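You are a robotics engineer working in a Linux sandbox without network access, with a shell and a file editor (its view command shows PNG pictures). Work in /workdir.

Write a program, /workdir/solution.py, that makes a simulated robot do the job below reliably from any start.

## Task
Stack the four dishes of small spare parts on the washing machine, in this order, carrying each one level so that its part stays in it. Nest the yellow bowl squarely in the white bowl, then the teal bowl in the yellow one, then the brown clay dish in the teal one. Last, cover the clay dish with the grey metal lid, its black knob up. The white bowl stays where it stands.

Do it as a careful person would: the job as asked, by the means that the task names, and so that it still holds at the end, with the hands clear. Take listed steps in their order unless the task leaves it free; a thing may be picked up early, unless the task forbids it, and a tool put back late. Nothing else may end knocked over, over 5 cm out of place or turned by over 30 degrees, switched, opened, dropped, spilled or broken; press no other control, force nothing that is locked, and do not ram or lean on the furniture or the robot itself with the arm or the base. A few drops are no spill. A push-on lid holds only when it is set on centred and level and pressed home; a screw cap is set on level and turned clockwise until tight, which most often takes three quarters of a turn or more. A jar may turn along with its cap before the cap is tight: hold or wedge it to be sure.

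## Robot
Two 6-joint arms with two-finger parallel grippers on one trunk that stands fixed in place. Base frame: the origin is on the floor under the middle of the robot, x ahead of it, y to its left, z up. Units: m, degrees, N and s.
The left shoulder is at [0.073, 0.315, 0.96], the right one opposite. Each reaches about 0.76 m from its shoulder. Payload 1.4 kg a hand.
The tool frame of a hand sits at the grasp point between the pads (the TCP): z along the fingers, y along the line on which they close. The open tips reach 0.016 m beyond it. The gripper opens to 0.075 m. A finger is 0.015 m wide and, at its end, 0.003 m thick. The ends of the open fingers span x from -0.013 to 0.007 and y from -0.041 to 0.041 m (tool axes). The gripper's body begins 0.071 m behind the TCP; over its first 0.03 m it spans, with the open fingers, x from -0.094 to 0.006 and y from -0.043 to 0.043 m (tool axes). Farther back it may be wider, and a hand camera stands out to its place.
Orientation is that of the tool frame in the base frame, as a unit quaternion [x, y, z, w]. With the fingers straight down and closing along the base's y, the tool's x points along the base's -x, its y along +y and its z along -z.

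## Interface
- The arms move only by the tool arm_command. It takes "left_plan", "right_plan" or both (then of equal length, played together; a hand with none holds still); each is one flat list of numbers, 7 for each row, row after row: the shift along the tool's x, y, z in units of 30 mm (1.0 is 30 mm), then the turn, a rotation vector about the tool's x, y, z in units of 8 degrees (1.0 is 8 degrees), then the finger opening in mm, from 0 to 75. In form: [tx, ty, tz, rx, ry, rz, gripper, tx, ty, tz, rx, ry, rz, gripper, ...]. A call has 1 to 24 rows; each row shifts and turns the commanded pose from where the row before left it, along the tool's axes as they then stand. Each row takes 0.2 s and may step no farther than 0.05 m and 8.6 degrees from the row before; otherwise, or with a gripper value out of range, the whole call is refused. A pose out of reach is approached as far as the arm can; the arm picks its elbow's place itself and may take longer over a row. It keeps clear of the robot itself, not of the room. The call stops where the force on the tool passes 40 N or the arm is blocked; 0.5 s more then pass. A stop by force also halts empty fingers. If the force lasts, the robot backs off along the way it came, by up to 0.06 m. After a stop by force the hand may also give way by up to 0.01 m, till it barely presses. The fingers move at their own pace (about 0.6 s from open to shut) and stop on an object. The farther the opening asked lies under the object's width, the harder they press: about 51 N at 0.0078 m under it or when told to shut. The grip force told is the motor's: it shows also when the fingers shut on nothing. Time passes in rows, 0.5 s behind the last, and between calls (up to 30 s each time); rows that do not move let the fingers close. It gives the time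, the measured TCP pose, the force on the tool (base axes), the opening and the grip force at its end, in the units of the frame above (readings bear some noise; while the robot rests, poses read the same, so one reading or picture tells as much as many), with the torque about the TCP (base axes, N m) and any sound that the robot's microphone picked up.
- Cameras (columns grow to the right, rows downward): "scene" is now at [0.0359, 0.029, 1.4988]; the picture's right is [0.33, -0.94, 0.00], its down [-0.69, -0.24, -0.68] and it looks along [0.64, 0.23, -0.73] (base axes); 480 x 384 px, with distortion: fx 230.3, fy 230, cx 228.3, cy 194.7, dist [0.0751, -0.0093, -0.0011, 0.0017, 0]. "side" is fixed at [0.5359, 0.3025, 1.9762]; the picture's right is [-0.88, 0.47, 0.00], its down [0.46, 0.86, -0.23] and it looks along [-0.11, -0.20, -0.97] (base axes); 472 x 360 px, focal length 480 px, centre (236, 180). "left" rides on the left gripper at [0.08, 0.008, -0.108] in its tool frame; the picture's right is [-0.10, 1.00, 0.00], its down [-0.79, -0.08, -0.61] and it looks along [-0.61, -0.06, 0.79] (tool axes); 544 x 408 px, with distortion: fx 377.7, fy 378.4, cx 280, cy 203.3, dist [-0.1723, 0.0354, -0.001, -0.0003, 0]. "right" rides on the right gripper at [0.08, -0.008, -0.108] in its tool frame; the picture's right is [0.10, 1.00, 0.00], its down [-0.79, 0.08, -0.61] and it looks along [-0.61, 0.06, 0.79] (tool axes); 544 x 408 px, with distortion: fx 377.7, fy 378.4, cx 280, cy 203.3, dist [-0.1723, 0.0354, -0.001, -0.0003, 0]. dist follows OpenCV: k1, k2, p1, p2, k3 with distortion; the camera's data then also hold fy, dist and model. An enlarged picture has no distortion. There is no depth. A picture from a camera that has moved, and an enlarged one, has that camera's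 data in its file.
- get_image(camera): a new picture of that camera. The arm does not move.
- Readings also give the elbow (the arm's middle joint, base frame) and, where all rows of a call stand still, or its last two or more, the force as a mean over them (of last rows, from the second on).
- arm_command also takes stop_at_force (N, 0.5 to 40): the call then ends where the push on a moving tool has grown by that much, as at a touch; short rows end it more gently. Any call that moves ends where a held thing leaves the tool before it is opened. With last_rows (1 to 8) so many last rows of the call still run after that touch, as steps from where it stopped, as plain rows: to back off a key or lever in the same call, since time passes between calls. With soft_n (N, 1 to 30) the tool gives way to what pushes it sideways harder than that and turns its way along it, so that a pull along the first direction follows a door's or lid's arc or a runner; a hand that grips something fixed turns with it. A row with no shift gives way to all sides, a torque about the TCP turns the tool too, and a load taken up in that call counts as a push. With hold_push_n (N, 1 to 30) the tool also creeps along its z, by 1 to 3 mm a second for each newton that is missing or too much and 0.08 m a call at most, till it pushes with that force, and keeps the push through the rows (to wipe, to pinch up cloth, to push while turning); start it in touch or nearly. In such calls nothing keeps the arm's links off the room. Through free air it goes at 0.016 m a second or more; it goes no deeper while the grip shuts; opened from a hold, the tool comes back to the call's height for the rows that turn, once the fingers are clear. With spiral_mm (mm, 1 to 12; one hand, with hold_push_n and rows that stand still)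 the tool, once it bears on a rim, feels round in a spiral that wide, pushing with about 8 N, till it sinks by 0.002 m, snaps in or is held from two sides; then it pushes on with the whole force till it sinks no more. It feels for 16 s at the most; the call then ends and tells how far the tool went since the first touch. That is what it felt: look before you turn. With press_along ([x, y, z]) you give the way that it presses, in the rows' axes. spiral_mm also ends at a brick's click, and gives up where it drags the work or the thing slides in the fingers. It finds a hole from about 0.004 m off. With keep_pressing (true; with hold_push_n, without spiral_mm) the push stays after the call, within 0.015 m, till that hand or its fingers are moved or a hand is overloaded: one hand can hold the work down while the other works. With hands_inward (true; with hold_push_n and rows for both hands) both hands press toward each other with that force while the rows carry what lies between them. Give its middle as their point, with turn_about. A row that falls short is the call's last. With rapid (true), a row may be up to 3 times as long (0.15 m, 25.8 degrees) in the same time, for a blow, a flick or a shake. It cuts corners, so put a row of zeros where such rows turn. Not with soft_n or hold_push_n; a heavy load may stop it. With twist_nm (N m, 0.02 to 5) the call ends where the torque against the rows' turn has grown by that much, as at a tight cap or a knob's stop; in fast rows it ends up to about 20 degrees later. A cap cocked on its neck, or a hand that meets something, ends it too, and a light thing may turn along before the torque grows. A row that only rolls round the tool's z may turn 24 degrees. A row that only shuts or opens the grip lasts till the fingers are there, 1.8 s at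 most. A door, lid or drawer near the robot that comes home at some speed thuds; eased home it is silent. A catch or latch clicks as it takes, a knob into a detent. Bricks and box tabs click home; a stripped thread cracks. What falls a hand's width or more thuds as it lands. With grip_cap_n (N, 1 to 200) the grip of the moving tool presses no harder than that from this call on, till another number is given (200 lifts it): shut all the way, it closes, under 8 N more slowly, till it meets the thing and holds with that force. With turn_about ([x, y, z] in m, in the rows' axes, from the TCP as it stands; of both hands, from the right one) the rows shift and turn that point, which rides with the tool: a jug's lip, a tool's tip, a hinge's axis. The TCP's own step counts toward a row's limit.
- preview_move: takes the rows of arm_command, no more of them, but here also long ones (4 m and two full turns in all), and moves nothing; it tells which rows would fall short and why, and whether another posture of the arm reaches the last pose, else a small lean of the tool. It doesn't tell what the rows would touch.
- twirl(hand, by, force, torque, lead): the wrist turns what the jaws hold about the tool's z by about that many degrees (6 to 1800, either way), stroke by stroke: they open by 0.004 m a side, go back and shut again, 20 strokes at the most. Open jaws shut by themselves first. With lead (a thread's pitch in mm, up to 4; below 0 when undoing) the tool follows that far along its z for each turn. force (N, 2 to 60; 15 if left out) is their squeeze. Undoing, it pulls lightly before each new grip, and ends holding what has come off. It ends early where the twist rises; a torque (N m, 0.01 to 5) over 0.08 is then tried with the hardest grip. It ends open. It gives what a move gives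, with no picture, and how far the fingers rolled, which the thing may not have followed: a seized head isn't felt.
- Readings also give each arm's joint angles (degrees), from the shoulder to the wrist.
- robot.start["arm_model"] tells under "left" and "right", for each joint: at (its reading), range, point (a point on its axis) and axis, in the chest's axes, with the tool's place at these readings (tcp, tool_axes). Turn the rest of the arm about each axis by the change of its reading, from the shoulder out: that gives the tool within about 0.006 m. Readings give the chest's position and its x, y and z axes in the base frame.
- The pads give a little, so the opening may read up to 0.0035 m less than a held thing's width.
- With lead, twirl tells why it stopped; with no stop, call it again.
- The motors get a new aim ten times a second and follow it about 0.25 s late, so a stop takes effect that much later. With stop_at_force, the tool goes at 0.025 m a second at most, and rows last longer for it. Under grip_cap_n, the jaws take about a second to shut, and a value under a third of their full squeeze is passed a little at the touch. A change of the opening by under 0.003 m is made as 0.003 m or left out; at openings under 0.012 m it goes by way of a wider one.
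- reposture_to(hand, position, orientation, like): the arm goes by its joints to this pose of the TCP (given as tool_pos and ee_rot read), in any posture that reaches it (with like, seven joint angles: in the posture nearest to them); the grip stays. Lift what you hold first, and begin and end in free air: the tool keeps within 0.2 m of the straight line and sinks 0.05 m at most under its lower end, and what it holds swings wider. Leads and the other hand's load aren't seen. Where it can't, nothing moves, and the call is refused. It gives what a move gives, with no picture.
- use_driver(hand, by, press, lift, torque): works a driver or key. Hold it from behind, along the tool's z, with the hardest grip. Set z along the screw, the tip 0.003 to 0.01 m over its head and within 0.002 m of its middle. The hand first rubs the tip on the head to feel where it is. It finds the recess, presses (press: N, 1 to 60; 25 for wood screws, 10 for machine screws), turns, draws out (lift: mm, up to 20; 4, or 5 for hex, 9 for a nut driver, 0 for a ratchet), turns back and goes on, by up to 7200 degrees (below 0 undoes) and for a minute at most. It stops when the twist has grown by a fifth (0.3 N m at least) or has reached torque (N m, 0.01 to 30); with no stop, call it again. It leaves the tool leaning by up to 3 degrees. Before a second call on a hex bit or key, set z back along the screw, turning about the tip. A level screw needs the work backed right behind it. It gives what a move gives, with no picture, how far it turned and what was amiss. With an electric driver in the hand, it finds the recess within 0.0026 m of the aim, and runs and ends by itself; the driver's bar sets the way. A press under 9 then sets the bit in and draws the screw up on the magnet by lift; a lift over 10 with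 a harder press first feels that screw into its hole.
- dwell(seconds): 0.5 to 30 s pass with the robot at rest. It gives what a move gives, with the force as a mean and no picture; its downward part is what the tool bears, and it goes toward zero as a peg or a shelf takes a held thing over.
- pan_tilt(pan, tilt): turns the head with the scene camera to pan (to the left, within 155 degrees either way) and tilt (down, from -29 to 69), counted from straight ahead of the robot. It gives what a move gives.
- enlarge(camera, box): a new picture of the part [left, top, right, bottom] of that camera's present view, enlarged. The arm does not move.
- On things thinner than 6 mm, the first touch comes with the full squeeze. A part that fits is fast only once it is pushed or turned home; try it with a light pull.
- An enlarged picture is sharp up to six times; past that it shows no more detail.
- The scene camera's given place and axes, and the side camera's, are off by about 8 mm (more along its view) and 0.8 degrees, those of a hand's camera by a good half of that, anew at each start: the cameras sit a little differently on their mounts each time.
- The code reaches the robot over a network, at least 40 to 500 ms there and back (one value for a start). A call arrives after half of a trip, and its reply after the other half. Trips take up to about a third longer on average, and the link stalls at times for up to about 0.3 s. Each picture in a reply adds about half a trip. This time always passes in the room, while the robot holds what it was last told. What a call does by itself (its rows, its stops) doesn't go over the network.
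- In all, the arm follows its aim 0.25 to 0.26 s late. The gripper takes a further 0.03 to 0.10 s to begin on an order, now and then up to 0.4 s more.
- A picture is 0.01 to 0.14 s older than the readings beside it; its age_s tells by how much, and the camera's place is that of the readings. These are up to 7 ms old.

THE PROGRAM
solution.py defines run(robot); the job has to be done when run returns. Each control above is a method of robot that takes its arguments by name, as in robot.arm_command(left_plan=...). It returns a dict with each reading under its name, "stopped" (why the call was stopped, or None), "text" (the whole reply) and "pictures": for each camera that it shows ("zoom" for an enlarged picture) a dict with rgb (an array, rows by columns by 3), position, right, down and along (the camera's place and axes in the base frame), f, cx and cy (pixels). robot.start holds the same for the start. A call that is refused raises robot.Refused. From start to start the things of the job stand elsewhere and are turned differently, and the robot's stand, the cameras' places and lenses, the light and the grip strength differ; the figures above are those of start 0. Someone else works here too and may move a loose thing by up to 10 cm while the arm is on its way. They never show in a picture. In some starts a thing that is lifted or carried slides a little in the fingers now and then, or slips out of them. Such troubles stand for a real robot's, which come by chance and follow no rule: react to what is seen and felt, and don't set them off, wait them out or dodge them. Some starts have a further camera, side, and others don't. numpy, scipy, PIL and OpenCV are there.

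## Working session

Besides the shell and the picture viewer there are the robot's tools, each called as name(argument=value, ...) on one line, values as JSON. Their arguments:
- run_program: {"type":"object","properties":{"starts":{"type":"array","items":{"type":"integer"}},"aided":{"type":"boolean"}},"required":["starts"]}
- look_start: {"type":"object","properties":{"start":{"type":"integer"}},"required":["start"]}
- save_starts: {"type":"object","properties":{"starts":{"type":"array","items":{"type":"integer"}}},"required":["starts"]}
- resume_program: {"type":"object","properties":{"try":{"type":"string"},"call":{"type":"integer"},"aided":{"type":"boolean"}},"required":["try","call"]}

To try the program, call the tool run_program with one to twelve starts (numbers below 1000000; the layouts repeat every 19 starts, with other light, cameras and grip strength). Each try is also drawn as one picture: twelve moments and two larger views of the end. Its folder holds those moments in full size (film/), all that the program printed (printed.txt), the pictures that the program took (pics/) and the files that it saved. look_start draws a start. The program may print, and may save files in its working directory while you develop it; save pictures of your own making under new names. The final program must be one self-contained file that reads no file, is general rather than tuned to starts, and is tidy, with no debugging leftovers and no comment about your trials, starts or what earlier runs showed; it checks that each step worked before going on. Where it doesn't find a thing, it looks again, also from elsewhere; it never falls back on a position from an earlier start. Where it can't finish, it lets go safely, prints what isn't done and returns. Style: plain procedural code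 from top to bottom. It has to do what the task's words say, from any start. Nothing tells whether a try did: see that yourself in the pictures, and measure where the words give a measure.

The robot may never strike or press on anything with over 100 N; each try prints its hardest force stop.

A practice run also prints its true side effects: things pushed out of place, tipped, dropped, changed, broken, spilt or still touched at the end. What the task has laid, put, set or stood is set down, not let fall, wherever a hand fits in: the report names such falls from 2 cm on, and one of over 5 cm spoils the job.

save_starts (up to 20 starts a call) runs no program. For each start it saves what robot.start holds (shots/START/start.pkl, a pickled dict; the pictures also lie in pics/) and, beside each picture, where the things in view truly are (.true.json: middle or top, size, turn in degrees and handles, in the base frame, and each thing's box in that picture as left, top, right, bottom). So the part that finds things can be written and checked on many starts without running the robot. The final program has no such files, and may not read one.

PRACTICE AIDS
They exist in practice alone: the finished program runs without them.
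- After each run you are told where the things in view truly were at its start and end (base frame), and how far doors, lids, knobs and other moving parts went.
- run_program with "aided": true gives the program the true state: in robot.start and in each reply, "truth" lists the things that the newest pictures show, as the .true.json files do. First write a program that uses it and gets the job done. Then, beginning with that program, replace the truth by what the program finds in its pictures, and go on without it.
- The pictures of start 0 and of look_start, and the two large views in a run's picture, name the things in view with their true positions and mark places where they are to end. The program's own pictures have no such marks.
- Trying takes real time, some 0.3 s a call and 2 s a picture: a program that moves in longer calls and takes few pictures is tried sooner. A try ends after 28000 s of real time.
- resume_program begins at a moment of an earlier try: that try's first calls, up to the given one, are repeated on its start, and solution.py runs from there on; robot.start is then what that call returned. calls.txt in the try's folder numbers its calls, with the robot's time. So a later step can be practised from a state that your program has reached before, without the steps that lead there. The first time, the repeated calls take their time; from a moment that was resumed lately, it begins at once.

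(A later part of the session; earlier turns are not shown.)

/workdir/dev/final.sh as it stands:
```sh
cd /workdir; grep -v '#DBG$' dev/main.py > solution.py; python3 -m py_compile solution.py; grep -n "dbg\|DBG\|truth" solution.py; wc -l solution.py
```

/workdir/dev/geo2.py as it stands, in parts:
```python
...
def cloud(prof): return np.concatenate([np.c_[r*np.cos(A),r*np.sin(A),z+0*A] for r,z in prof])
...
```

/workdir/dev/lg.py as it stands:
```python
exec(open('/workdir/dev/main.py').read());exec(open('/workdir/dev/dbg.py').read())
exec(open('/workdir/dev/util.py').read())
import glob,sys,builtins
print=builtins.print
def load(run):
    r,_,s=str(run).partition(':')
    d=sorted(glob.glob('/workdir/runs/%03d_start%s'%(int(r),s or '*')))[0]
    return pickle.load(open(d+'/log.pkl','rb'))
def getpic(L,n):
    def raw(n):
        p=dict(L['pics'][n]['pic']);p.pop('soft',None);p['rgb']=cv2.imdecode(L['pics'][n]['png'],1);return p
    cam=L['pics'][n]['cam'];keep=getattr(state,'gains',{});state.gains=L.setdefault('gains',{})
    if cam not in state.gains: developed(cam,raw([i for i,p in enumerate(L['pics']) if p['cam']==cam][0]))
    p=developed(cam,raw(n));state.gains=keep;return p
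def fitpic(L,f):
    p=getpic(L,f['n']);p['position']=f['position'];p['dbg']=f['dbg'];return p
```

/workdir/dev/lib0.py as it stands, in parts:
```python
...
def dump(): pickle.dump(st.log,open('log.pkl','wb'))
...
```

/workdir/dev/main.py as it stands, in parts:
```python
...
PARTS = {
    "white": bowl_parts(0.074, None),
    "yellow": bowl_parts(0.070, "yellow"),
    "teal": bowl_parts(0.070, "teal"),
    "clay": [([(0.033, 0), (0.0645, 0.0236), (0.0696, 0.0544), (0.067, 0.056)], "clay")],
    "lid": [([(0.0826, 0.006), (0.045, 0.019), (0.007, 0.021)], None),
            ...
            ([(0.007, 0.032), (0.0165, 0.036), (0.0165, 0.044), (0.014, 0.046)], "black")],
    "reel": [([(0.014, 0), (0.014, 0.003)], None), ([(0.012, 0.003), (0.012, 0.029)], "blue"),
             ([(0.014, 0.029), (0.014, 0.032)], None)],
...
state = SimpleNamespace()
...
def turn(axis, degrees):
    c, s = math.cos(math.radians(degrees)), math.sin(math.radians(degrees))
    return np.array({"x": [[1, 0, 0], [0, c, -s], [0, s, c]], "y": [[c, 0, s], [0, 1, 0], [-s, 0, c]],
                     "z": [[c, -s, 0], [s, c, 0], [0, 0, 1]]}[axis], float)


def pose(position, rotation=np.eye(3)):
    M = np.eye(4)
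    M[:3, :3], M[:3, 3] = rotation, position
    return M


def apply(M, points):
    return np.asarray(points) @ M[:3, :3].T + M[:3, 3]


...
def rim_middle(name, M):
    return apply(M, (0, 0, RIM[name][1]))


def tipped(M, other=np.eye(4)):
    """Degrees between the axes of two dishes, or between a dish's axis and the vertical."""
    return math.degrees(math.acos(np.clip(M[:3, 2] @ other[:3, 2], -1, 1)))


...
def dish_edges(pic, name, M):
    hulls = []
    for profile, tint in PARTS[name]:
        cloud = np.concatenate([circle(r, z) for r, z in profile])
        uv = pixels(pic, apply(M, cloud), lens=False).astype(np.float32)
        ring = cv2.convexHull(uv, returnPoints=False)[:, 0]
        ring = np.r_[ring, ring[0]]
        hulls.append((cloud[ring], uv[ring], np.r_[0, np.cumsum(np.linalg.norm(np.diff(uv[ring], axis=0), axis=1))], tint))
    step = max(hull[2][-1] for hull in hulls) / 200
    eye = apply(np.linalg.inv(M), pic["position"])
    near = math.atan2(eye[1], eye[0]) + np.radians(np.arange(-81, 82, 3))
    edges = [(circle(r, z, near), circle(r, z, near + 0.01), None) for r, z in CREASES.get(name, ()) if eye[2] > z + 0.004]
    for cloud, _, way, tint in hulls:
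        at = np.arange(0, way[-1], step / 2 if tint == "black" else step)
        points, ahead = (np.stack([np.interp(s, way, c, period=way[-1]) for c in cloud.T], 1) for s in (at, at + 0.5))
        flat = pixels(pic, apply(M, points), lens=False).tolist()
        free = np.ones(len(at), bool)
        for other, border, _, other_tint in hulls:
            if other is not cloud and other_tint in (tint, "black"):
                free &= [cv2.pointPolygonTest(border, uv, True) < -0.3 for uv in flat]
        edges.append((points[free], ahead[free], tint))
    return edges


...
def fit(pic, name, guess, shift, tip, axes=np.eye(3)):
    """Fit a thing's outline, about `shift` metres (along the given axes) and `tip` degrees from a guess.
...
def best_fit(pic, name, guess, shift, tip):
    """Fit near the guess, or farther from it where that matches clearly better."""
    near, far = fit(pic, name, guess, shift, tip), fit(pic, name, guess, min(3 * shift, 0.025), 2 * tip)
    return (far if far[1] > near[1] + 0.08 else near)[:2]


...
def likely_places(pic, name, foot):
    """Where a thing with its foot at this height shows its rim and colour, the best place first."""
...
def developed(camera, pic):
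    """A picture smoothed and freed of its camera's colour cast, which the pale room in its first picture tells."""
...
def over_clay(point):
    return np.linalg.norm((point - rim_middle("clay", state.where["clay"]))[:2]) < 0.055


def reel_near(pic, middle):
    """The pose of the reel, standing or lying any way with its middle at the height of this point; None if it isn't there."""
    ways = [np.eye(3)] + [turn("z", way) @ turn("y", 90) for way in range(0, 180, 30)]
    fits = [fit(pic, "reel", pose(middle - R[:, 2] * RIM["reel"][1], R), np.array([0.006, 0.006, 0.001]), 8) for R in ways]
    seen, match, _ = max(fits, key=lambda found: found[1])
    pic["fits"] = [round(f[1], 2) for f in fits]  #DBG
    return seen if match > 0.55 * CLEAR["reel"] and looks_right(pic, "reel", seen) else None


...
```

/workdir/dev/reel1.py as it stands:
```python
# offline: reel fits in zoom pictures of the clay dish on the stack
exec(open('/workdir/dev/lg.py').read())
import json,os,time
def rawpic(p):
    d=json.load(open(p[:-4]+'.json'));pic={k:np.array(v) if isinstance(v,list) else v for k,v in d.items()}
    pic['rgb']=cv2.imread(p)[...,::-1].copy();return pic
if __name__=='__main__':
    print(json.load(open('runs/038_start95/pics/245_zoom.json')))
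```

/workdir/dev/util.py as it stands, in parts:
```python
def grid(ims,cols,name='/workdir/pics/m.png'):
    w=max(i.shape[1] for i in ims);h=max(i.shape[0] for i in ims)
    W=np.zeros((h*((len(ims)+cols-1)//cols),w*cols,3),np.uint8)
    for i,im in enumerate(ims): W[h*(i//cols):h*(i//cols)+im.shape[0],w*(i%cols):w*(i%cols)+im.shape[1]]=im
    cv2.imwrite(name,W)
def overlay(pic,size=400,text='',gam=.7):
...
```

```bash
cd /workdir && cat > dev/reel2.py <<'E'
exec(open('/workdir/dev/reel1.py').read().split("if __name__")[0])
cases=[]
for d in sorted(glob.glob('runs/0[123]*_start*')):
    n=int(d[5:8])
    if n<19 or not os.path.exists(d+'/log.pkl'): continue
    L=pickle.load(open(d+'/log.pkl','rb'))
    sn=[s for s in L['snaps'] if s[0]=='begin lid']
    if not sn: continue
    keep,_=pickle.loads(sn[0][2]); M=keep['where']['clay']
    fs=[f for f in L['fits'] if f['name']=='clay' and np.allclose(f['M'],M)]
    if not fs: continue
    try: p=getpic(L,fs[0]['n'])
    except Exception as e: print(d,e); continue
    cases.append((d[5:],{k:v for k,v in p.items() if k!='dbg'},M,L['pics'][fs[0]['n']]['truth']))
for d,n in (('034_start91',291),('038_start95',245),('038_start101',262)):
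    state.gains={};state.where={}
    developed('scene',rawpic('runs/%s/pics/011_zoom.png'%d));p=developed('scene',rawpic('runs/%s/pics/%d_zoom.png'%(d,n)))
    g=likely_places(p,'clay',0.94)[0];M,m=best_fit(p,'clay',g,0.01,3);print(d,M[:3,3],m)
    cases.append((d,{k:v for k,v in p.items() if k!='dbg'},M,{}))
for c in cases: c[1]['rgb']=c[1]['rgb'].astype(np.float16)
pickle.dump(cases,open('dev/reel_cases.pkl','wb'));print(len(cases))
E
python3 dev/reel2.py; cat > dev/reel3.py <<'E'
exec(open('/workdir/dev/reel1.py').read().split("if __name__")[0])
cases=pickle.load(open('dev/reel_cases.pkl','rb'));ims=[];t0=time.time()
for tag,p,M,tr in cases:
    p['rgb']=p['rgb'].astype(np.float32);p.pop('n',None);state.where={'clay':M}
    floor=apply(M,(0,0,0.005));out=None
    for place in likely_places(p,'reel',floor[2]):
        mid=rim_middle('reel',place)
        if over_clay(mid):
            out=reel_near(p,mid)
            if out is not None: break
    err=''
    if out is not None:
        if 'reel' in tr and 'clay' in tr: err=((rim_middle('reel',out)-apply(M,(0,0,.028))-np.subtract(tr['reel']['centre'],tr['clay']['centre']))*1000).round(),tr['reel']['tilt']
        fit(p,'reel',out,.0005,.5);ims.append(overlay(p,125,tag[-3:]))
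    print(tag,p.get('fits'),None if out is None else round(tipped(out)),err)
print((time.time()-t0)/len(cases));grid(ims,10)
E
python3 dev/reel3.py
```

```text
034_start91 [0.535  0.0173 0.9326] 0.7066398374495968
038_start95 [0.5048 0.1277 0.9401] 0.7086242183562248
038_start101 [0.521  0.0593 0.9427] 0.7493587370841733
69
019_start10 [np.float64(0.5), np.float64(0.46), np.float64(0.47), np.float64(0.24), np.float64(0.25), np.float64(0.24), np.float64(0.47)] 12 
019_start12 [np.float64(0.47), np.float64(0.46), np.float64(0.45), np.float64(0.24), np.float64(0.23), np.float64(0.23), np.float64(0.29)] 11 
019_start13 [np.float64(0.43), np.float64(0.51), np.float64(0.52), np.float64(0.25), np.float64(0.29), np.float64(0.29), np.float64(0.28)] 94 
019_start15 [np.float64(0.51), np.float64(0.51), np.float64(0.53), np.float64(0.35), np.float64(0.34), np.float64(0.28), np.float64(0.51)] 87 
019_start16 [np.float64(0.45), np.float64(0.48), np.float64(0.47), np.float64(0.27), np.float64(0.24), np.float64(0.27), np.float64(0.32)] 85 
019_start18 [np.float64(0.52), np.float64(0.45), np.float64(0.45), np.float64(0.23), np.float64(0.18), np.float64(0.22), np.float64(0.27)] 12 
020_start16 [np.float64(0.52), np.float64(0.49), np.float64(0.47), np.float64(0.27), np.float64(0.29), np.float64(0.3), np.float64(0.31)] 13 
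020_start18 [np.float64(0.51), np.float64(0.49), np.float64(0.48), np.float64(0.22), np.float64(0.17), np.float64(0.24), np.float64(0.26)] 13 
020_start3 [np.float64(0.39), np.float64(0.4), np.float64(0.32), np.float64(0.28), np.float64(0.26), np.float64(0.26), np.float64(0.28)] 84 
023_start11 [np.float64(0.44), np.float64(0.45), np.float64(0.46), np.float64(0.26), np.float64(0.28), np.float64(0.27), np.float64(0.3)] 85 
023_start3 [np.float64(0.39), np.float64(0.42), np.float64(0.3), np.float64(0.28), np.float64(0.27), np.float64(0.26), np.float64(0.3)] 83 
023_start5 [np.float64(0.54), np.float64(0.48), np.float64(0.48), np.float64(0.23), np.float64(0.21), np.float64(0.26), np.float64(0.26)] 13 
024_start38 [np.float64(0.49), np.float64(0.43), np.float64(0.47), np.float64(0.24), np.float64(0.21), np.float64(0.2), np.float64(0.27)] 11 
024_start39 [np.float64(0.43), np.float64(0.41), np.float64(0.44), np.float64(0.39), np.float64(0.38), np.float64(0.46), np.float64(0.36)] 76 
024_start40 [np.float64(0.42), np.float64(0.43), np.float64(0.43), np.float64(0.27), np.float64(0.23), np.float64(0.26), np.float64(0.29)] 85 
024_start41 [np.float64(0.44), np.float64(0.46), np.float64(0.45), np.float64(0.22), np.float64(0.25), np.float64(0.25), np.float64(0.3)] 85 
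024_start42 [np.float64(0.25), np.float64(0.41), np.float64(0.42), np.float64(0.23), np.float64(0.2), np.float64(0.22), np.float64(0.26)] 91 
024_start43 [np.float64(0.52), np.float64(0.47), np.float64(0.47), np.float64(0.26), np.float64(0.24), np.float64(0.27), np.float64(0.3)] 10 
024_start44 [np.float64(0.43), np.float64(0.48), np.float64(0.29), np.float64(0.25), np.float64(0.29), np.float64(0.25), np.float64(0.29)] 99 
024_start45 [np.float64(0.51), np.float64(0.49), np.float64(0.46), np.float64(0.25), np.float64(0.2), np.float64(0.23), np.float64(0.36)] 14 
024_start46 [np.float64(0.48), np.float64(0.47), np.float64(0.47), np.float64(0.25), np.float64(0.25), np.float64(0.21), np.float64(0.29)] 3 
024_start47 [np.float64(0.42), np.float64(0.49), np.float64(0.44), np.float64(0.24), np.float64(0.24), np.float64(0.22), np.float64(0.29)] 102 
024_start48 [np.float64(0.44), np.float64(0.45), np.float64(0.45), np.float64(0.25), np.float64(0.27), np.float64(0.26), np.float64(0.45)] 92 
025_start49 [np.float64(0.45), np.float64(0.46), np.float64(0.46), np.float64(0.27), np.float64(0.22), np.float64(0.29), np.float64(0.28)] 82 
025_start50 [np.float64(0.52), np.float64(0.5), np.float64(0.41), np.float64(0.25), np.float64(0.24), np.float64(0.24), np.float64(0.44)] 12 
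025_start51 [np.float64(0.5), np.float64(0.48), np.float64(0.48), np.float64(0.2), np.float64(0.25), np.float64(0.25), np.float64(0.25)] 14 
025_start52 [np.float64(0.42), np.float64(0.43), np.float64(0.43), np.float64(0.26), np.float64(0.24), np.float64(0.28), np.float64(0.26)] 88 
025_start53 [np.float64(0.43), np.float64(0.45), np.float64(0.49), np.float64(0.27), np.float64(0.27), np.float64(0.25), np.float64(0.28)] 103 
025_start54 [np.float64(0.43), np.float64(0.48), np.float64(0.45), np.float64(0.26), np.float64(0.22), np.float64(0.27), np.float64(0.33)] 98 
025_start56 [np.float64(0.51), np.float64(0.48), np.float64(0.48), np.float64(0.21), np.float64(0.24), np.float64(0.25), np.float64(0.26)] 14 
025_start57 [np.float64(0.49), np.float64(0.46), np.float64(0.46), np.float64(0.22), np.float64(0.24), np.float64(0.25), np.float64(0.24)] 12 
025_start58 [np.float64(0.48), np.float64(0.43), np.float64(0.43), np.float64(0.25), np.float64(0.25), np.float64(0.26), np.float64(0.3)] 12 
025_start59 [np.float64(0.46), np.float64(0.45), np.float64(0.45), np.float64(0.24), np.float64(0.22), np.float64(0.26), np.float64(0.37)] 2 
025_start60 [np.float64(0.44), np.float64(0.46), np.float64(0.46), np.float64(0.25), np.float64(0.26), np.float64(0.26), np.float64(0.31)] 87 
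026_start49 [np.float64(0.44), np.float64(0.45), np.float64(0.46), np.float64(0.31), np.float64(0.33), np.float64(0.28), np.float64(0.33)] 95 
026_start52 [np.float64(0.38), np.float64(0.37), np.float64(0.37), np.float64(0.26), np.float64(0.28), np.float64(0.26), np.float64(0.29)] 3 
026_start55 [np.float64(0.4), np.float64(0.44), np.float64(0.43), np.float64(0.27), np.float64(0.25), np.float64(0.27), np.float64(0.27)] 82 
026_start60 [np.float64(0.47), np.float64(0.47), np.float64(0.46), np.float64(0.26), np.float64(0.23), np.float64(0.29), np.float64(0.31)] 13 
026_start61 [np.float64(0.51), np.float64(0.49), np.float64(0.5), np.float64(0.24), np.float64(0.27), np.float64(0.23), np.float64(0.26)] 16 
026_start66 [np.float64(0.45), np.float64(0.45), np.float64(0.46), np.float64(0.27), np.float64(0.24), np.float64(0.23), np.float64(0.31)] 98 
026_start68 [np.float64(0.41), np.float64(0.43), np.float64(0.23), np.float64(0.29), np.float64(0.24), np.float64(0.28), np.float64(0.3)] 79 
026_start71 [np.float64(0.44), np.float64(0.48), np.float64(0.42), np.float64(0.31), np.float64(0.3), np.float64(0.27), np.float64(0.3)] 95 
026_start73 [np.float64(0.32), np.float64(0.26), np.float64(0.36), np.float64(0.22), np.float64(0.26), np.float64(0.25), np.float64(0.3)] 79 
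026_start74 [np.float64(0.38), np.float64(0.41), np.float64(0.41), np.float64(0.21), np.float64(0.19), np.float64(0.25), np.float64(0.25)] 86 
028_start61 [np.float64(0.5), np.float64(0.43), np.float64(0.43), np.float64(0.26), np.float64(0.2), np.float64(0.25), np.float64(0.29)] 12 
028_start62 [np.float64(0.52), np.float64(0.44), np.float64(0.44), np.float64(0.24), np.float64(0.27), np.float64(0.23), np.float64(0.27)] 12 
028_start63 [np.float64(0.5), np.float64(0.45), np.float64(0.48), np.float64(0.27), np.float64(0.2), np.float64(0.24), np.float64(0.32)] 11 
028_start64 [np.float64(0.4), np.float64(0.44), np.float64(0.42), np.float64(0.24), np.float64(0.17), np.float64(0.21), np.float64(0.28)] 86 
028_start65 [np.float64(0.46), np.float64(0.48), np.float64(0.45), np.float64(0.27), np.float64(0.26), np.float64(0.25), np.float64(0.34)] 91 
028_start67 [np.float64(0.43), np.float64(0.45), np.float64(0.46), np.float64(0.27), np.float64(0.24), np.float64(0.27), np.float64(0.29)] 87 
028_start69 [np.float64(0.45), np.float64(0.44), np.float64(0.44), np.float64(0.22), np.float64(0.22), np.float64(0.24), np.float64(0.34)] 2 
028_start70 [np.float64(0.41), np.float64(0.47), np.float64(0.47), np.float64(0.24), np.float64(0.26), np.float64(0.27), np.float64(0.22)] 91 
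028_start72 [np.float64(0.5), np.float64(0.43), np.float64(0.43), np.float64(0.24), np.float64(0.25), np.float64(0.27), np.float64(0.26)] 12 
028_start75 None None 
033_start76 [np.float64(0.47), np.float64(0.44), np.float64(0.44), np.float64(0.28), np.float64(0.24), np.float64(0.29), np.float64(0.29)] 8 
033_start77 [np.float64(0.39), np.float64(0.4), np.float64(0.41), np.float64(0.18), np.float64(0.24), np.float64(0.2), np.float64(0.28)] 90 
033_start78 [np.float64(0.41), np.float64(0.43), np.float64(0.42), np.float64(0.25), np.float64(0.22), np.float64(0.23), np.float64(0.3)] 83 
033_start79 [np.float64(0.5), np.float64(0.45), np.float64(0.45), np.float64(0.23), np.float64(0.25), np.float64(0.24), np.float64(0.29)] 12 
033_start80 [np.float64(0.45), np.float64(0.47), np.float64(0.48), np.float64(0.25), np.float64(0.24), np.float64(0.27), np.float64(0.29)] 85 
033_start81 [np.float64(0.51), np.float64(0.47), np.float64(0.49), np.float64(0.22), np.float64(0.23), np.float64(0.2), np.float64(0.42)] 11 
035_start87 [np.float64(0.24), np.float64(0.25), np.float64(0.24), np.float64(0.25), np.float64(0.26), np.float64(0.28), np.float64(0.27)] None 
035_start88 [np.float64(0.46), np.float64(0.47), np.float64(0.48), np.float64(0.24), np.float64(0.24), np.float64(0.25), np.float64(0.29)] 85 
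035_start91 [np.float64(0.51), np.float64(0.45), np.float64(0.41), np.float64(0.22), np.float64(0.25), np.float64(0.27), np.float64(0.28)] 11 
035_start93 [np.float64(0.42), np.float64(0.43), np.float64(0.43), np.float64(0.26), np.float64(0.28), np.float64(0.28), np.float64(0.33)] 97 
036_start87 [np.float64(0.46), np.float64(0.42), np.float64(0.27), np.float64(0.28), np.float64(0.29), np.float64(0.28), np.float64(0.27)] 11 
037_start87 [np.float64(0.27), np.float64(0.36), np.float64(0.19), np.float64(0.28), np.float64(0.25), np.float64(0.26), np.float64(0.25)] 102 
034_start91 [np.float64(0.44), np.float64(0.42), np.float64(0.39), np.float64(0.39), np.float64(0.32), np.float64(0.36), np.float64(0.37)] 28 
038_start95 [np.float64(0.54), np.float64(0.42), np.float64(0.5), np.float64(0.32), np.float64(0.34), np.float64(0.35), np.float64(0.38)] 10 
038_start101 [np.float64(0.49), np.float64(0.46), np.float64(0.46), np.float64(0.25), np.float64(0.2), np.float64(0.23), np.float64(0.3)] 11 
0.9326452517854995
```

View /workdir/pics/m.png

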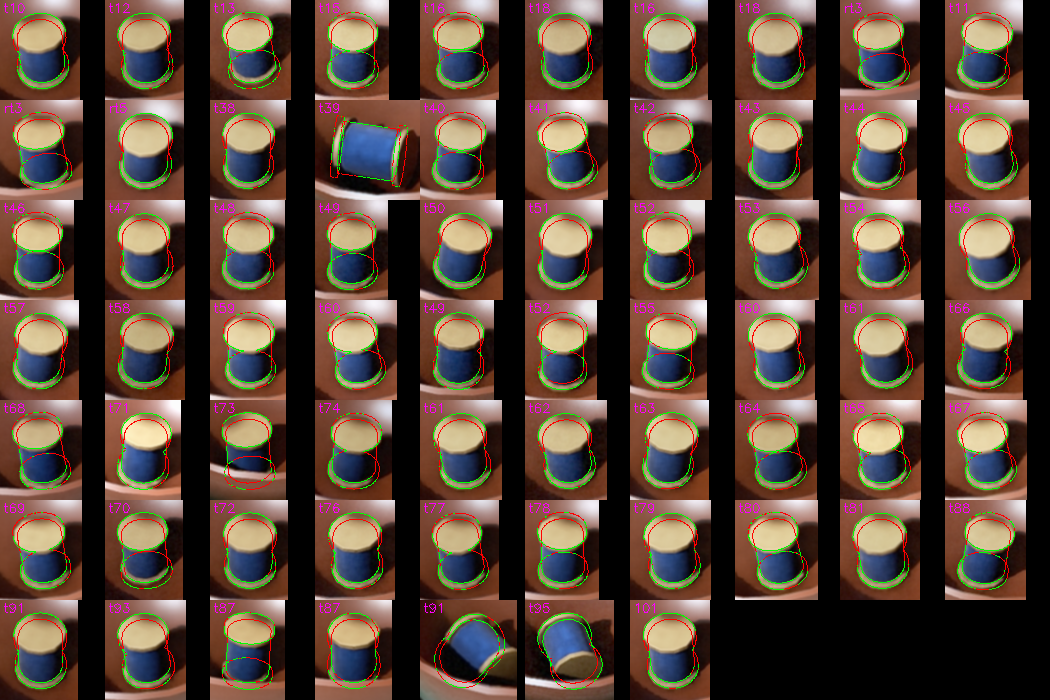

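```bash
cd /workdir && python3 - <<'E'
s=open('dev/main.py').read()
def rep(a,b,n=1):
    global s
    assert s.count(a)==n,(a,s.count(a))
    s=s.replace(a,b)
rep('''            if other is not cloud and other_tint in (tint, "black"):
''','''            nearer = abs(other[0, 2] - eye[2]) < abs(cloud[0, 2] - eye[2])
            if other is not cloud and (nearer if name == "reel" else other_tint in (tint, "black")):
''')
rep('''[round(f[1], 2) for f in fits]''','''[round(float(f[1]), 2) for f in fits]''')
open('dev/main.py','w').write(s)
E
cat > dev/reel4.py <<'E'
exec(open('/workdir/dev/reel1.py').read().split("if __name__")[0])
cases=pickle.load(open('dev/reel_cases.pkl','rb'))[:-3:4]
for fl in (0.002,0.003,0.004):
  for r in (0.011,0.0115,0.012,0.0125):
   for R in (0.0136,0.014):
    PARTS['reel']=[([(R,0),(R,fl)],None),([(r,fl),(r,.032-fl)],'blue'),([(R,.032-fl),(R,.032)],None)]
    ms=[];ts=[]
    for tag,p,M,tr in cases:
        if tag in('024_start39','028_start75'): continue
        p['rgb']=p['rgb'].astype(np.float32);p.pop('n',None);state.where={'clay':M}
        floor=apply(M,(0,0,0.005))
        if 'pl' not in p: p['pl']=likely_places(p,'reel',floor[2])[0]
        S,m,_=fit(p,'reel',p['pl'],np.array([.006,.006,.003]),5);ms.append(m);ts.append(tipped(S))
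    print(fl,r,R,round(np.mean(ms),3),round(np.median(ts),1))
E
python3 dev/reel4.py
```

```text
0.002 0.011 0.0136 0.614 1.6
0.002 0.011 0.014 0.52 4.2
0.002 0.0115 0.0136 0.637 2.2
0.002 0.0115 0.014 0.57 2.0
0.002 0.012 0.0136 0.616 3.1
0.002 0.012 0.014 0.592 2.4
0.002 0.0125 0.0136 0.608 3.9
0.002 0.0125 0.014 0.576 3.2
0.003 0.011 0.0136 0.618 4.6
0.003 0.011 0.014 0.58 6.0
0.003 0.0115 0.0136 0.631 3.4
0.003 0.0115 0.014 0.527 4.1
0.003 0.012 0.0136 0.622 1.7
0.003 0.012 0.014 0.542 3.2
0.003 0.0125 0.0136 0.597 1.7
0.003 0.0125 0.014 0.556 2.7
0.004 0.011 0.0136 0.6 8.2
0.004 0.011 0.014 0.537 9.3
0.004 0.0115 0.0136 0.627 7.6
0.004 0.0115 0.014 0.543 8.9
0.004 0.012 0.0136 0.646 6.8
0.004 0.012 0.014 0.558 8.3
0.004 0.0125 0.0136 0.616 6.8
0.004 0.0125 0.014 0.554 5.9
```

```bash
cd /workdir && python3 - <<'E'
s=open('dev/main.py').read()
a=s.index('    "reel": [([');b=s.index('}\nCREASES')
s=s[:a]+'''    "reel": [([(0.0136, 0), (0.0136, 0.0027)], None), ([(0.0117, 0.0027), (0.0117, 0.0293)], "blue"),
             ([(0.0136, 0.0293), (0.0136, 0.032)], None)],
'''+s[b:]
open('dev/main.py','w').write(s)
E
python3 dev/reel3.py | awk '{printf "%s ; ", $0} NR%2==0{print ""}'
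```

```text
019_start10 [0.65, 0.27, 0.31, 0.28, 0.24, 0.28, 0.34] 1  ; 019_start12 [0.59, 0.32, 0.23, 0.27, 0.22, 0.24, 0.23] 2  ; 
019_start13 [0.65, 0.3, 0.27, 0.27, 0.21, 0.24, 0.27] 1  ; 019_start15 [0.68, 0.35, 0.37, 0.31, 0.28, 0.34, 0.35] 2  ; 
019_start16 [0.58, 0.32, 0.29, 0.32, 0.26, 0.33, 0.31] 5  ; 019_start18 [0.63, 0.32, 0.33, 0.25, 0.19, 0.3, 0.28] 4  ; 
020_start16 [0.65, 0.32, 0.28, 0.29, 0.27, 0.26, 0.29] 2  ; 020_start18 [0.63, 0.31, 0.32, 0.25, 0.21, 0.19, 0.29] 5  ; 
020_start3 [0.55, 0.25, 0.29, 0.28, 0.25, 0.32, 0.24] 5  ; 023_start11 [0.61, 0.36, 0.32, 0.32, 0.3, 0.25, 0.29] 1  ; 
023_start3 [0.58, 0.28, 0.22, 0.31, 0.25, 0.34, 0.26] 5  ; 023_start5 [0.71, 0.28, 0.28, 0.23, 0.18, 0.26, 0.32] 8  ; 
024_start38 [0.64, 0.28, 0.29, 0.31, 0.2, 0.23, 0.24] 1  ; 024_start39 [0.42, 0.5, 0.34, 0.64, 0.45, 0.49, 0.46] 94  ; 
024_start40 [0.62, 0.33, 0.25, 0.32, 0.26, 0.32, 0.28] 1  ; 024_start41 [0.63, 0.32, 0.32, 0.27, 0.27, 0.3, 0.27] 1  ; 
024_start42 [0.6, 0.28, 0.28, 0.29, 0.2, 0.26, 0.27] 1  ; 024_start43 [0.58, 0.33, 0.31, 0.33, 0.24, 0.27, 0.3] 11  ; 
024_start44 [0.63, 0.29, 0.3, 0.27, 0.2, 0.2, 0.29] 1  ; 024_start45 [0.65, 0.34, 0.3, 0.27, 0.26, 0.22, 0.32] 3  ; 
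024_start46 [0.64, 0.32, 0.31, 0.3, 0.25, 0.24, 0.29] 1  ; 024_start47 [0.63, 0.31, 0.28, 0.27, 0.22, 0.23, 0.23] 6  ; 
024_start48 [0.62, 0.31, 0.28, 0.3, 0.23, 0.26, 0.29] 1  ; 025_start49 [0.57, 0.32, 0.31, 0.26, 0.29, 0.32, 0.31] 1  ; 
025_start50 [0.64, 0.34, 0.28, 0.3, 0.25, 0.23, 0.26] 3  ; 025_start51 [0.63, 0.27, 0.28, 0.24, 0.14, 0.25, 0.24] 5  ; 
025_start52 [0.64, 0.3, 0.29, 0.3, 0.32, 0.28, 0.27] 6  ; 025_start53 [0.64, 0.3, 0.32, 0.31, 0.25, 0.27, 0.28] 4  ; 
025_start54 [0.63, 0.38, 0.32, 0.33, 0.21, 0.3, 0.33] 2  ; 025_start56 [0.66, 0.28, 0.29, 0.28, 0.22, 0.25, 0.25] 6  ; 
025_start57 [0.62, 0.33, 0.29, 0.22, 0.23, 0.21, 0.23] 2  ; 025_start58 [0.61, 0.31, 0.29, 0.27, 0.23, 0.27, 0.29] 1  ; 
025_start59 [0.66, 0.33, 0.29, 0.27, 0.2, 0.32, 0.23] 2  ; 025_start60 [0.57, 0.34, 0.29, 0.25, 0.24, 0.27, 0.31] 8  ; 
026_start49 [0.59, 0.35, 0.33, 0.29, 0.3, 0.38, 0.29] 1  ; 026_start52 [0.59, 0.45, 0.29, 0.32, 0.25, 0.22, 0.28] 3  ; 
026_start55 [0.62, 0.33, 0.28, 0.26, 0.24, 0.26, 0.3] 1  ; 026_start60 [0.58, 0.34, 0.32, 0.3, 0.28, 0.31, 0.31] 1  ; 
026_start61 [0.63, 0.3, 0.32, 0.26, 0.29, 0.25, 0.24] 7  ; 026_start66 [0.57, 0.34, 0.32, 0.28, 0.27, 0.25, 0.31] 2  ; 
026_start68 [0.56, 0.31, 0.3, 0.31, 0.28, 0.34, 0.25] 1  ; 026_start71 [0.59, 0.33, 0.34, 0.37, 0.35, 0.39, 0.39] 2  ; 
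026_start73 [0.48, 0.27, 0.33, 0.19, 0.24, 0.25, 0.31] 6  ; 026_start74 [0.6, 0.42, 0.25, 0.25, 0.24, 0.25, 0.21] 4  ; 
028_start61 [0.64, 0.31, 0.31, 0.3, 0.25, 0.25, 0.26] 1  ; 028_start62 [0.65, 0.32, 0.28, 0.3, 0.27, 0.22, 0.26] 1  ; 
028_start63 [0.62, 0.35, 0.3, 0.28, 0.25, 0.24, 0.34] 1  ; 028_start64 [0.59, 0.27, 0.28, 0.26, 0.23, 0.23, 0.25] 0  ; 
028_start65 [0.67, 0.36, 0.35, 0.3, 0.22, 0.26, 0.34] 2  ; 028_start67 [0.63, 0.32, 0.33, 0.32, 0.24, 0.26, 0.32] 2  ; 
028_start69 [0.64, 0.29, 0.27, 0.26, 0.22, 0.29, 0.26] 0  ; 028_start70 [0.63, 0.28, 0.26, 0.28, 0.27, 0.22, 0.27] 1  ; 
028_start72 [0.62, 0.31, 0.29, 0.31, 0.21, 0.23, 0.3] 1  ; 028_start75 None None  ; 
033_start76 [0.6, 0.48, 0.33, 0.33, 0.28, 0.27, 0.28] 4  ; 033_start77 [0.6, 0.29, 0.28, 0.21, 0.2, 0.19, 0.25] 1  ; 
033_start78 [0.6, 0.31, 0.31, 0.31, 0.25, 0.22, 0.24] 1  ; 033_start79 [0.64, 0.35, 0.33, 0.29, 0.26, 0.23, 0.27] 1  ; 
033_start80 [0.62, 0.47, 0.33, 0.28, 0.3, 0.31, 0.32] 2  ; 033_start81 [0.61, 0.28, 0.27, 0.26, 0.26, 0.24, 0.24] 1  ; 
035_start87 [0.49, 0.28, 0.27, 0.31, 0.3, 0.32, 0.26] 2  ; 035_start88 [0.61, 0.47, 0.34, 0.3, 0.3, 0.27, 0.29] 1  ; 
035_start91 [0.45, 0.29, 0.29, 0.23, 0.26, 0.28, 0.25] 35  ; 035_start93 [0.61, 0.45, 0.27, 0.31, 0.24, 0.2, 0.28] 1  ; 
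036_start87 [0.6, 0.27, 0.25, 0.26, 0.27, 0.29, 0.26] 9  ; 037_start87 [0.52, 0.28, 0.31, 0.31, 0.27, 0.31, 0.27] 2  ; 
034_start91 [0.35, 0.44, 0.51, 0.52, 0.28, 0.36, 0.46] 94  ; 038_start95 [0.47, 0.5, 0.7, 0.4, 0.41, 0.35, 0.47] 91  ; 
038_start101 [0.65, 0.3, 0.31, 0.29, 0.22, 0.24, 0.31] 1  ; 0.7810404404349949 ; 
```

View /workdir/pics/m.png

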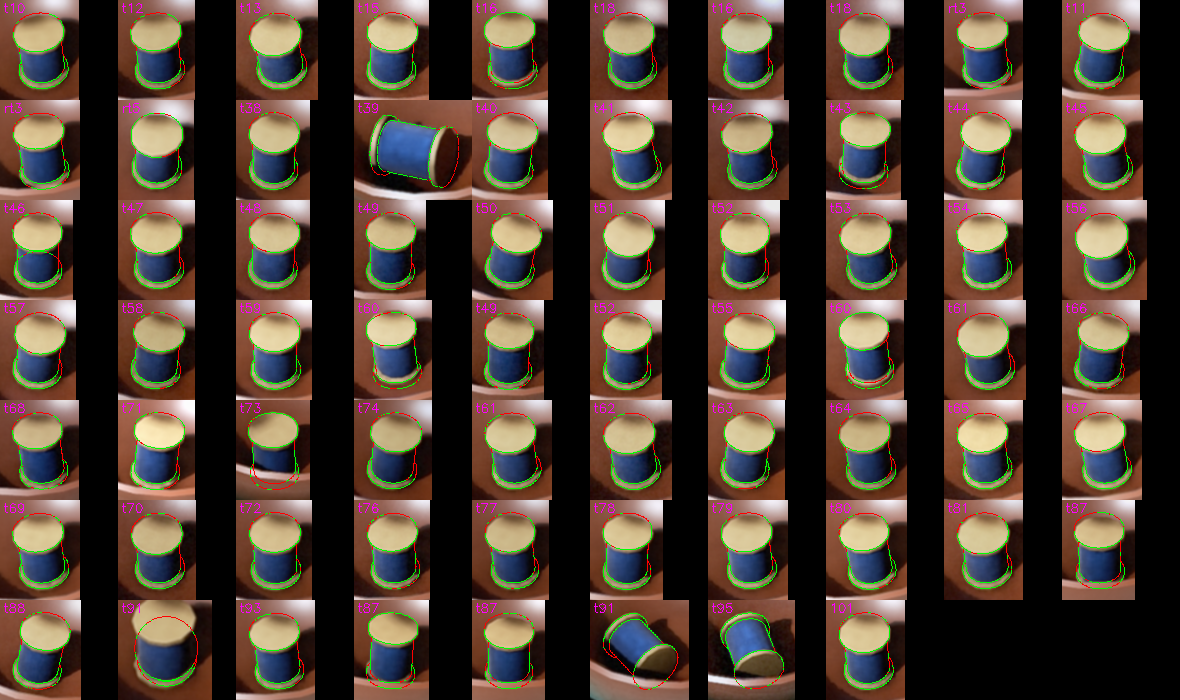

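```bash
cd /workdir && cat > dev/reel5.py <<'E'
exec(open('/workdir/dev/reel1.py').read().split("if __name__")[0])
cases=pickle.load(open('dev/reel_cases.pkl','rb'))
lying=('024_start39','034_start91','038_start95')
for step,sh,shz,tip,refit in ((30,.006,.001,8,0),(15,.006,.002,4,0),(15,.004,.002,4,1),(20,.005,.003,5,1)):
    mar=[];ups=[];ly=[]
    for tag,p,M,tr in cases[::2]+[c for c in cases[1::2] if c[0] in lying+('035_start91','026_start73','035_start87')]:
        if tag=='028_start75': continue
        p['rgb']=p['rgb'].astype(np.float32);p.pop('n',None);state.where={'clay':M}
        floor=apply(M,(0,0,0.005))
        if 'pl' not in p: p['pl']=likely_places(p,'reel',floor[2])[0]
        mid=rim_middle('reel',p['pl'])
        ways=[np.eye(3)]+[turn('z',w)@turn('y',90) for w in range(0,180,step)]
        F=[]
        for R in ways:
            f=fit(p,'reel',pose(mid-R[:,2]*.016,R),np.array([sh,sh,shz]),tip)
            F.append(f)
        k=max(range(len(F)),key=lambda i:F[i][1]);b=F[k]
        if refit: b=fit(p,'reel',b[0],np.array([.003,.003,.002]),8)
        if tag in lying: ly.append((tag[-2:],round(F[0][1],2),round(b[1],2),round(tipped(b[0])),round(math.degrees(math.atan2(b[0][1,2],b[0][0,2]))),round((rim_middle('reel',b[0])-floor)[2]*1000)))
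        else: mar.append(F[0][1]-max(f[1] for f in F[1:]));ups.append((tipped(b[0]),b[1]))
    print(step,sh,shz,tip,refit,'margin min',np.sort(mar)[:3].round(2),'tilt max',np.sort([u[0] for u in ups])[-3:].round(),'match min',round(min(u[1] for u in ups),2),[tuple(float(v) if not isinstance(v,str) else v for v in l) for l in ly],flush=True)
E
python3 dev/reel5.py
```

```text
30 0.006 0.001 8 0 margin min [0.11 0.15 0.15] tilt max [ 7.  9. 35.] match min 0.45 [('91', 0.35, 0.52, 94.0, 37.0, 16.0), ('39', 0.42, 0.64, 94.0, 69.0, 15.0), ('95', 0.47, 0.7, 91.0, 24.0, 16.0)]
15 0.006 0.002 4 0 margin min [0.11 0.18 0.2 ] tilt max [6. 7. 9.] match min 0.48 [('91', 0.25, 0.52, 93.0, 36.0, 15.0), ('39', 0.41, 0.71, 92.0, 71.0, 12.0), ('95', 0.47, 0.7, 91.0, 24.0, 15.0)]
15 0.004 0.002 4 1 margin min [0.11 0.12 0.12] tilt max [7. 8. 9.] match min 0.48 [('91', 0.29, 0.52, 93.0, 36.0, 14.0), ('39', 0.42, 0.71, 92.0, 71.0, 10.0), ('95', 0.47, 0.7, 91.0, 24.0, 15.0)]
20 0.005 0.003 5 1 margin min [0.13 0.16 0.17] tilt max [7. 7. 9.] match min 0.49 [('91', 0.3, 0.51, 93.0, 37.0, 13.0), ('39', 0.41, 0.74, 92.0, 71.0, 7.0), ('95', 0.47, 0.7, 91.0, 24.0, 13.0)]
```

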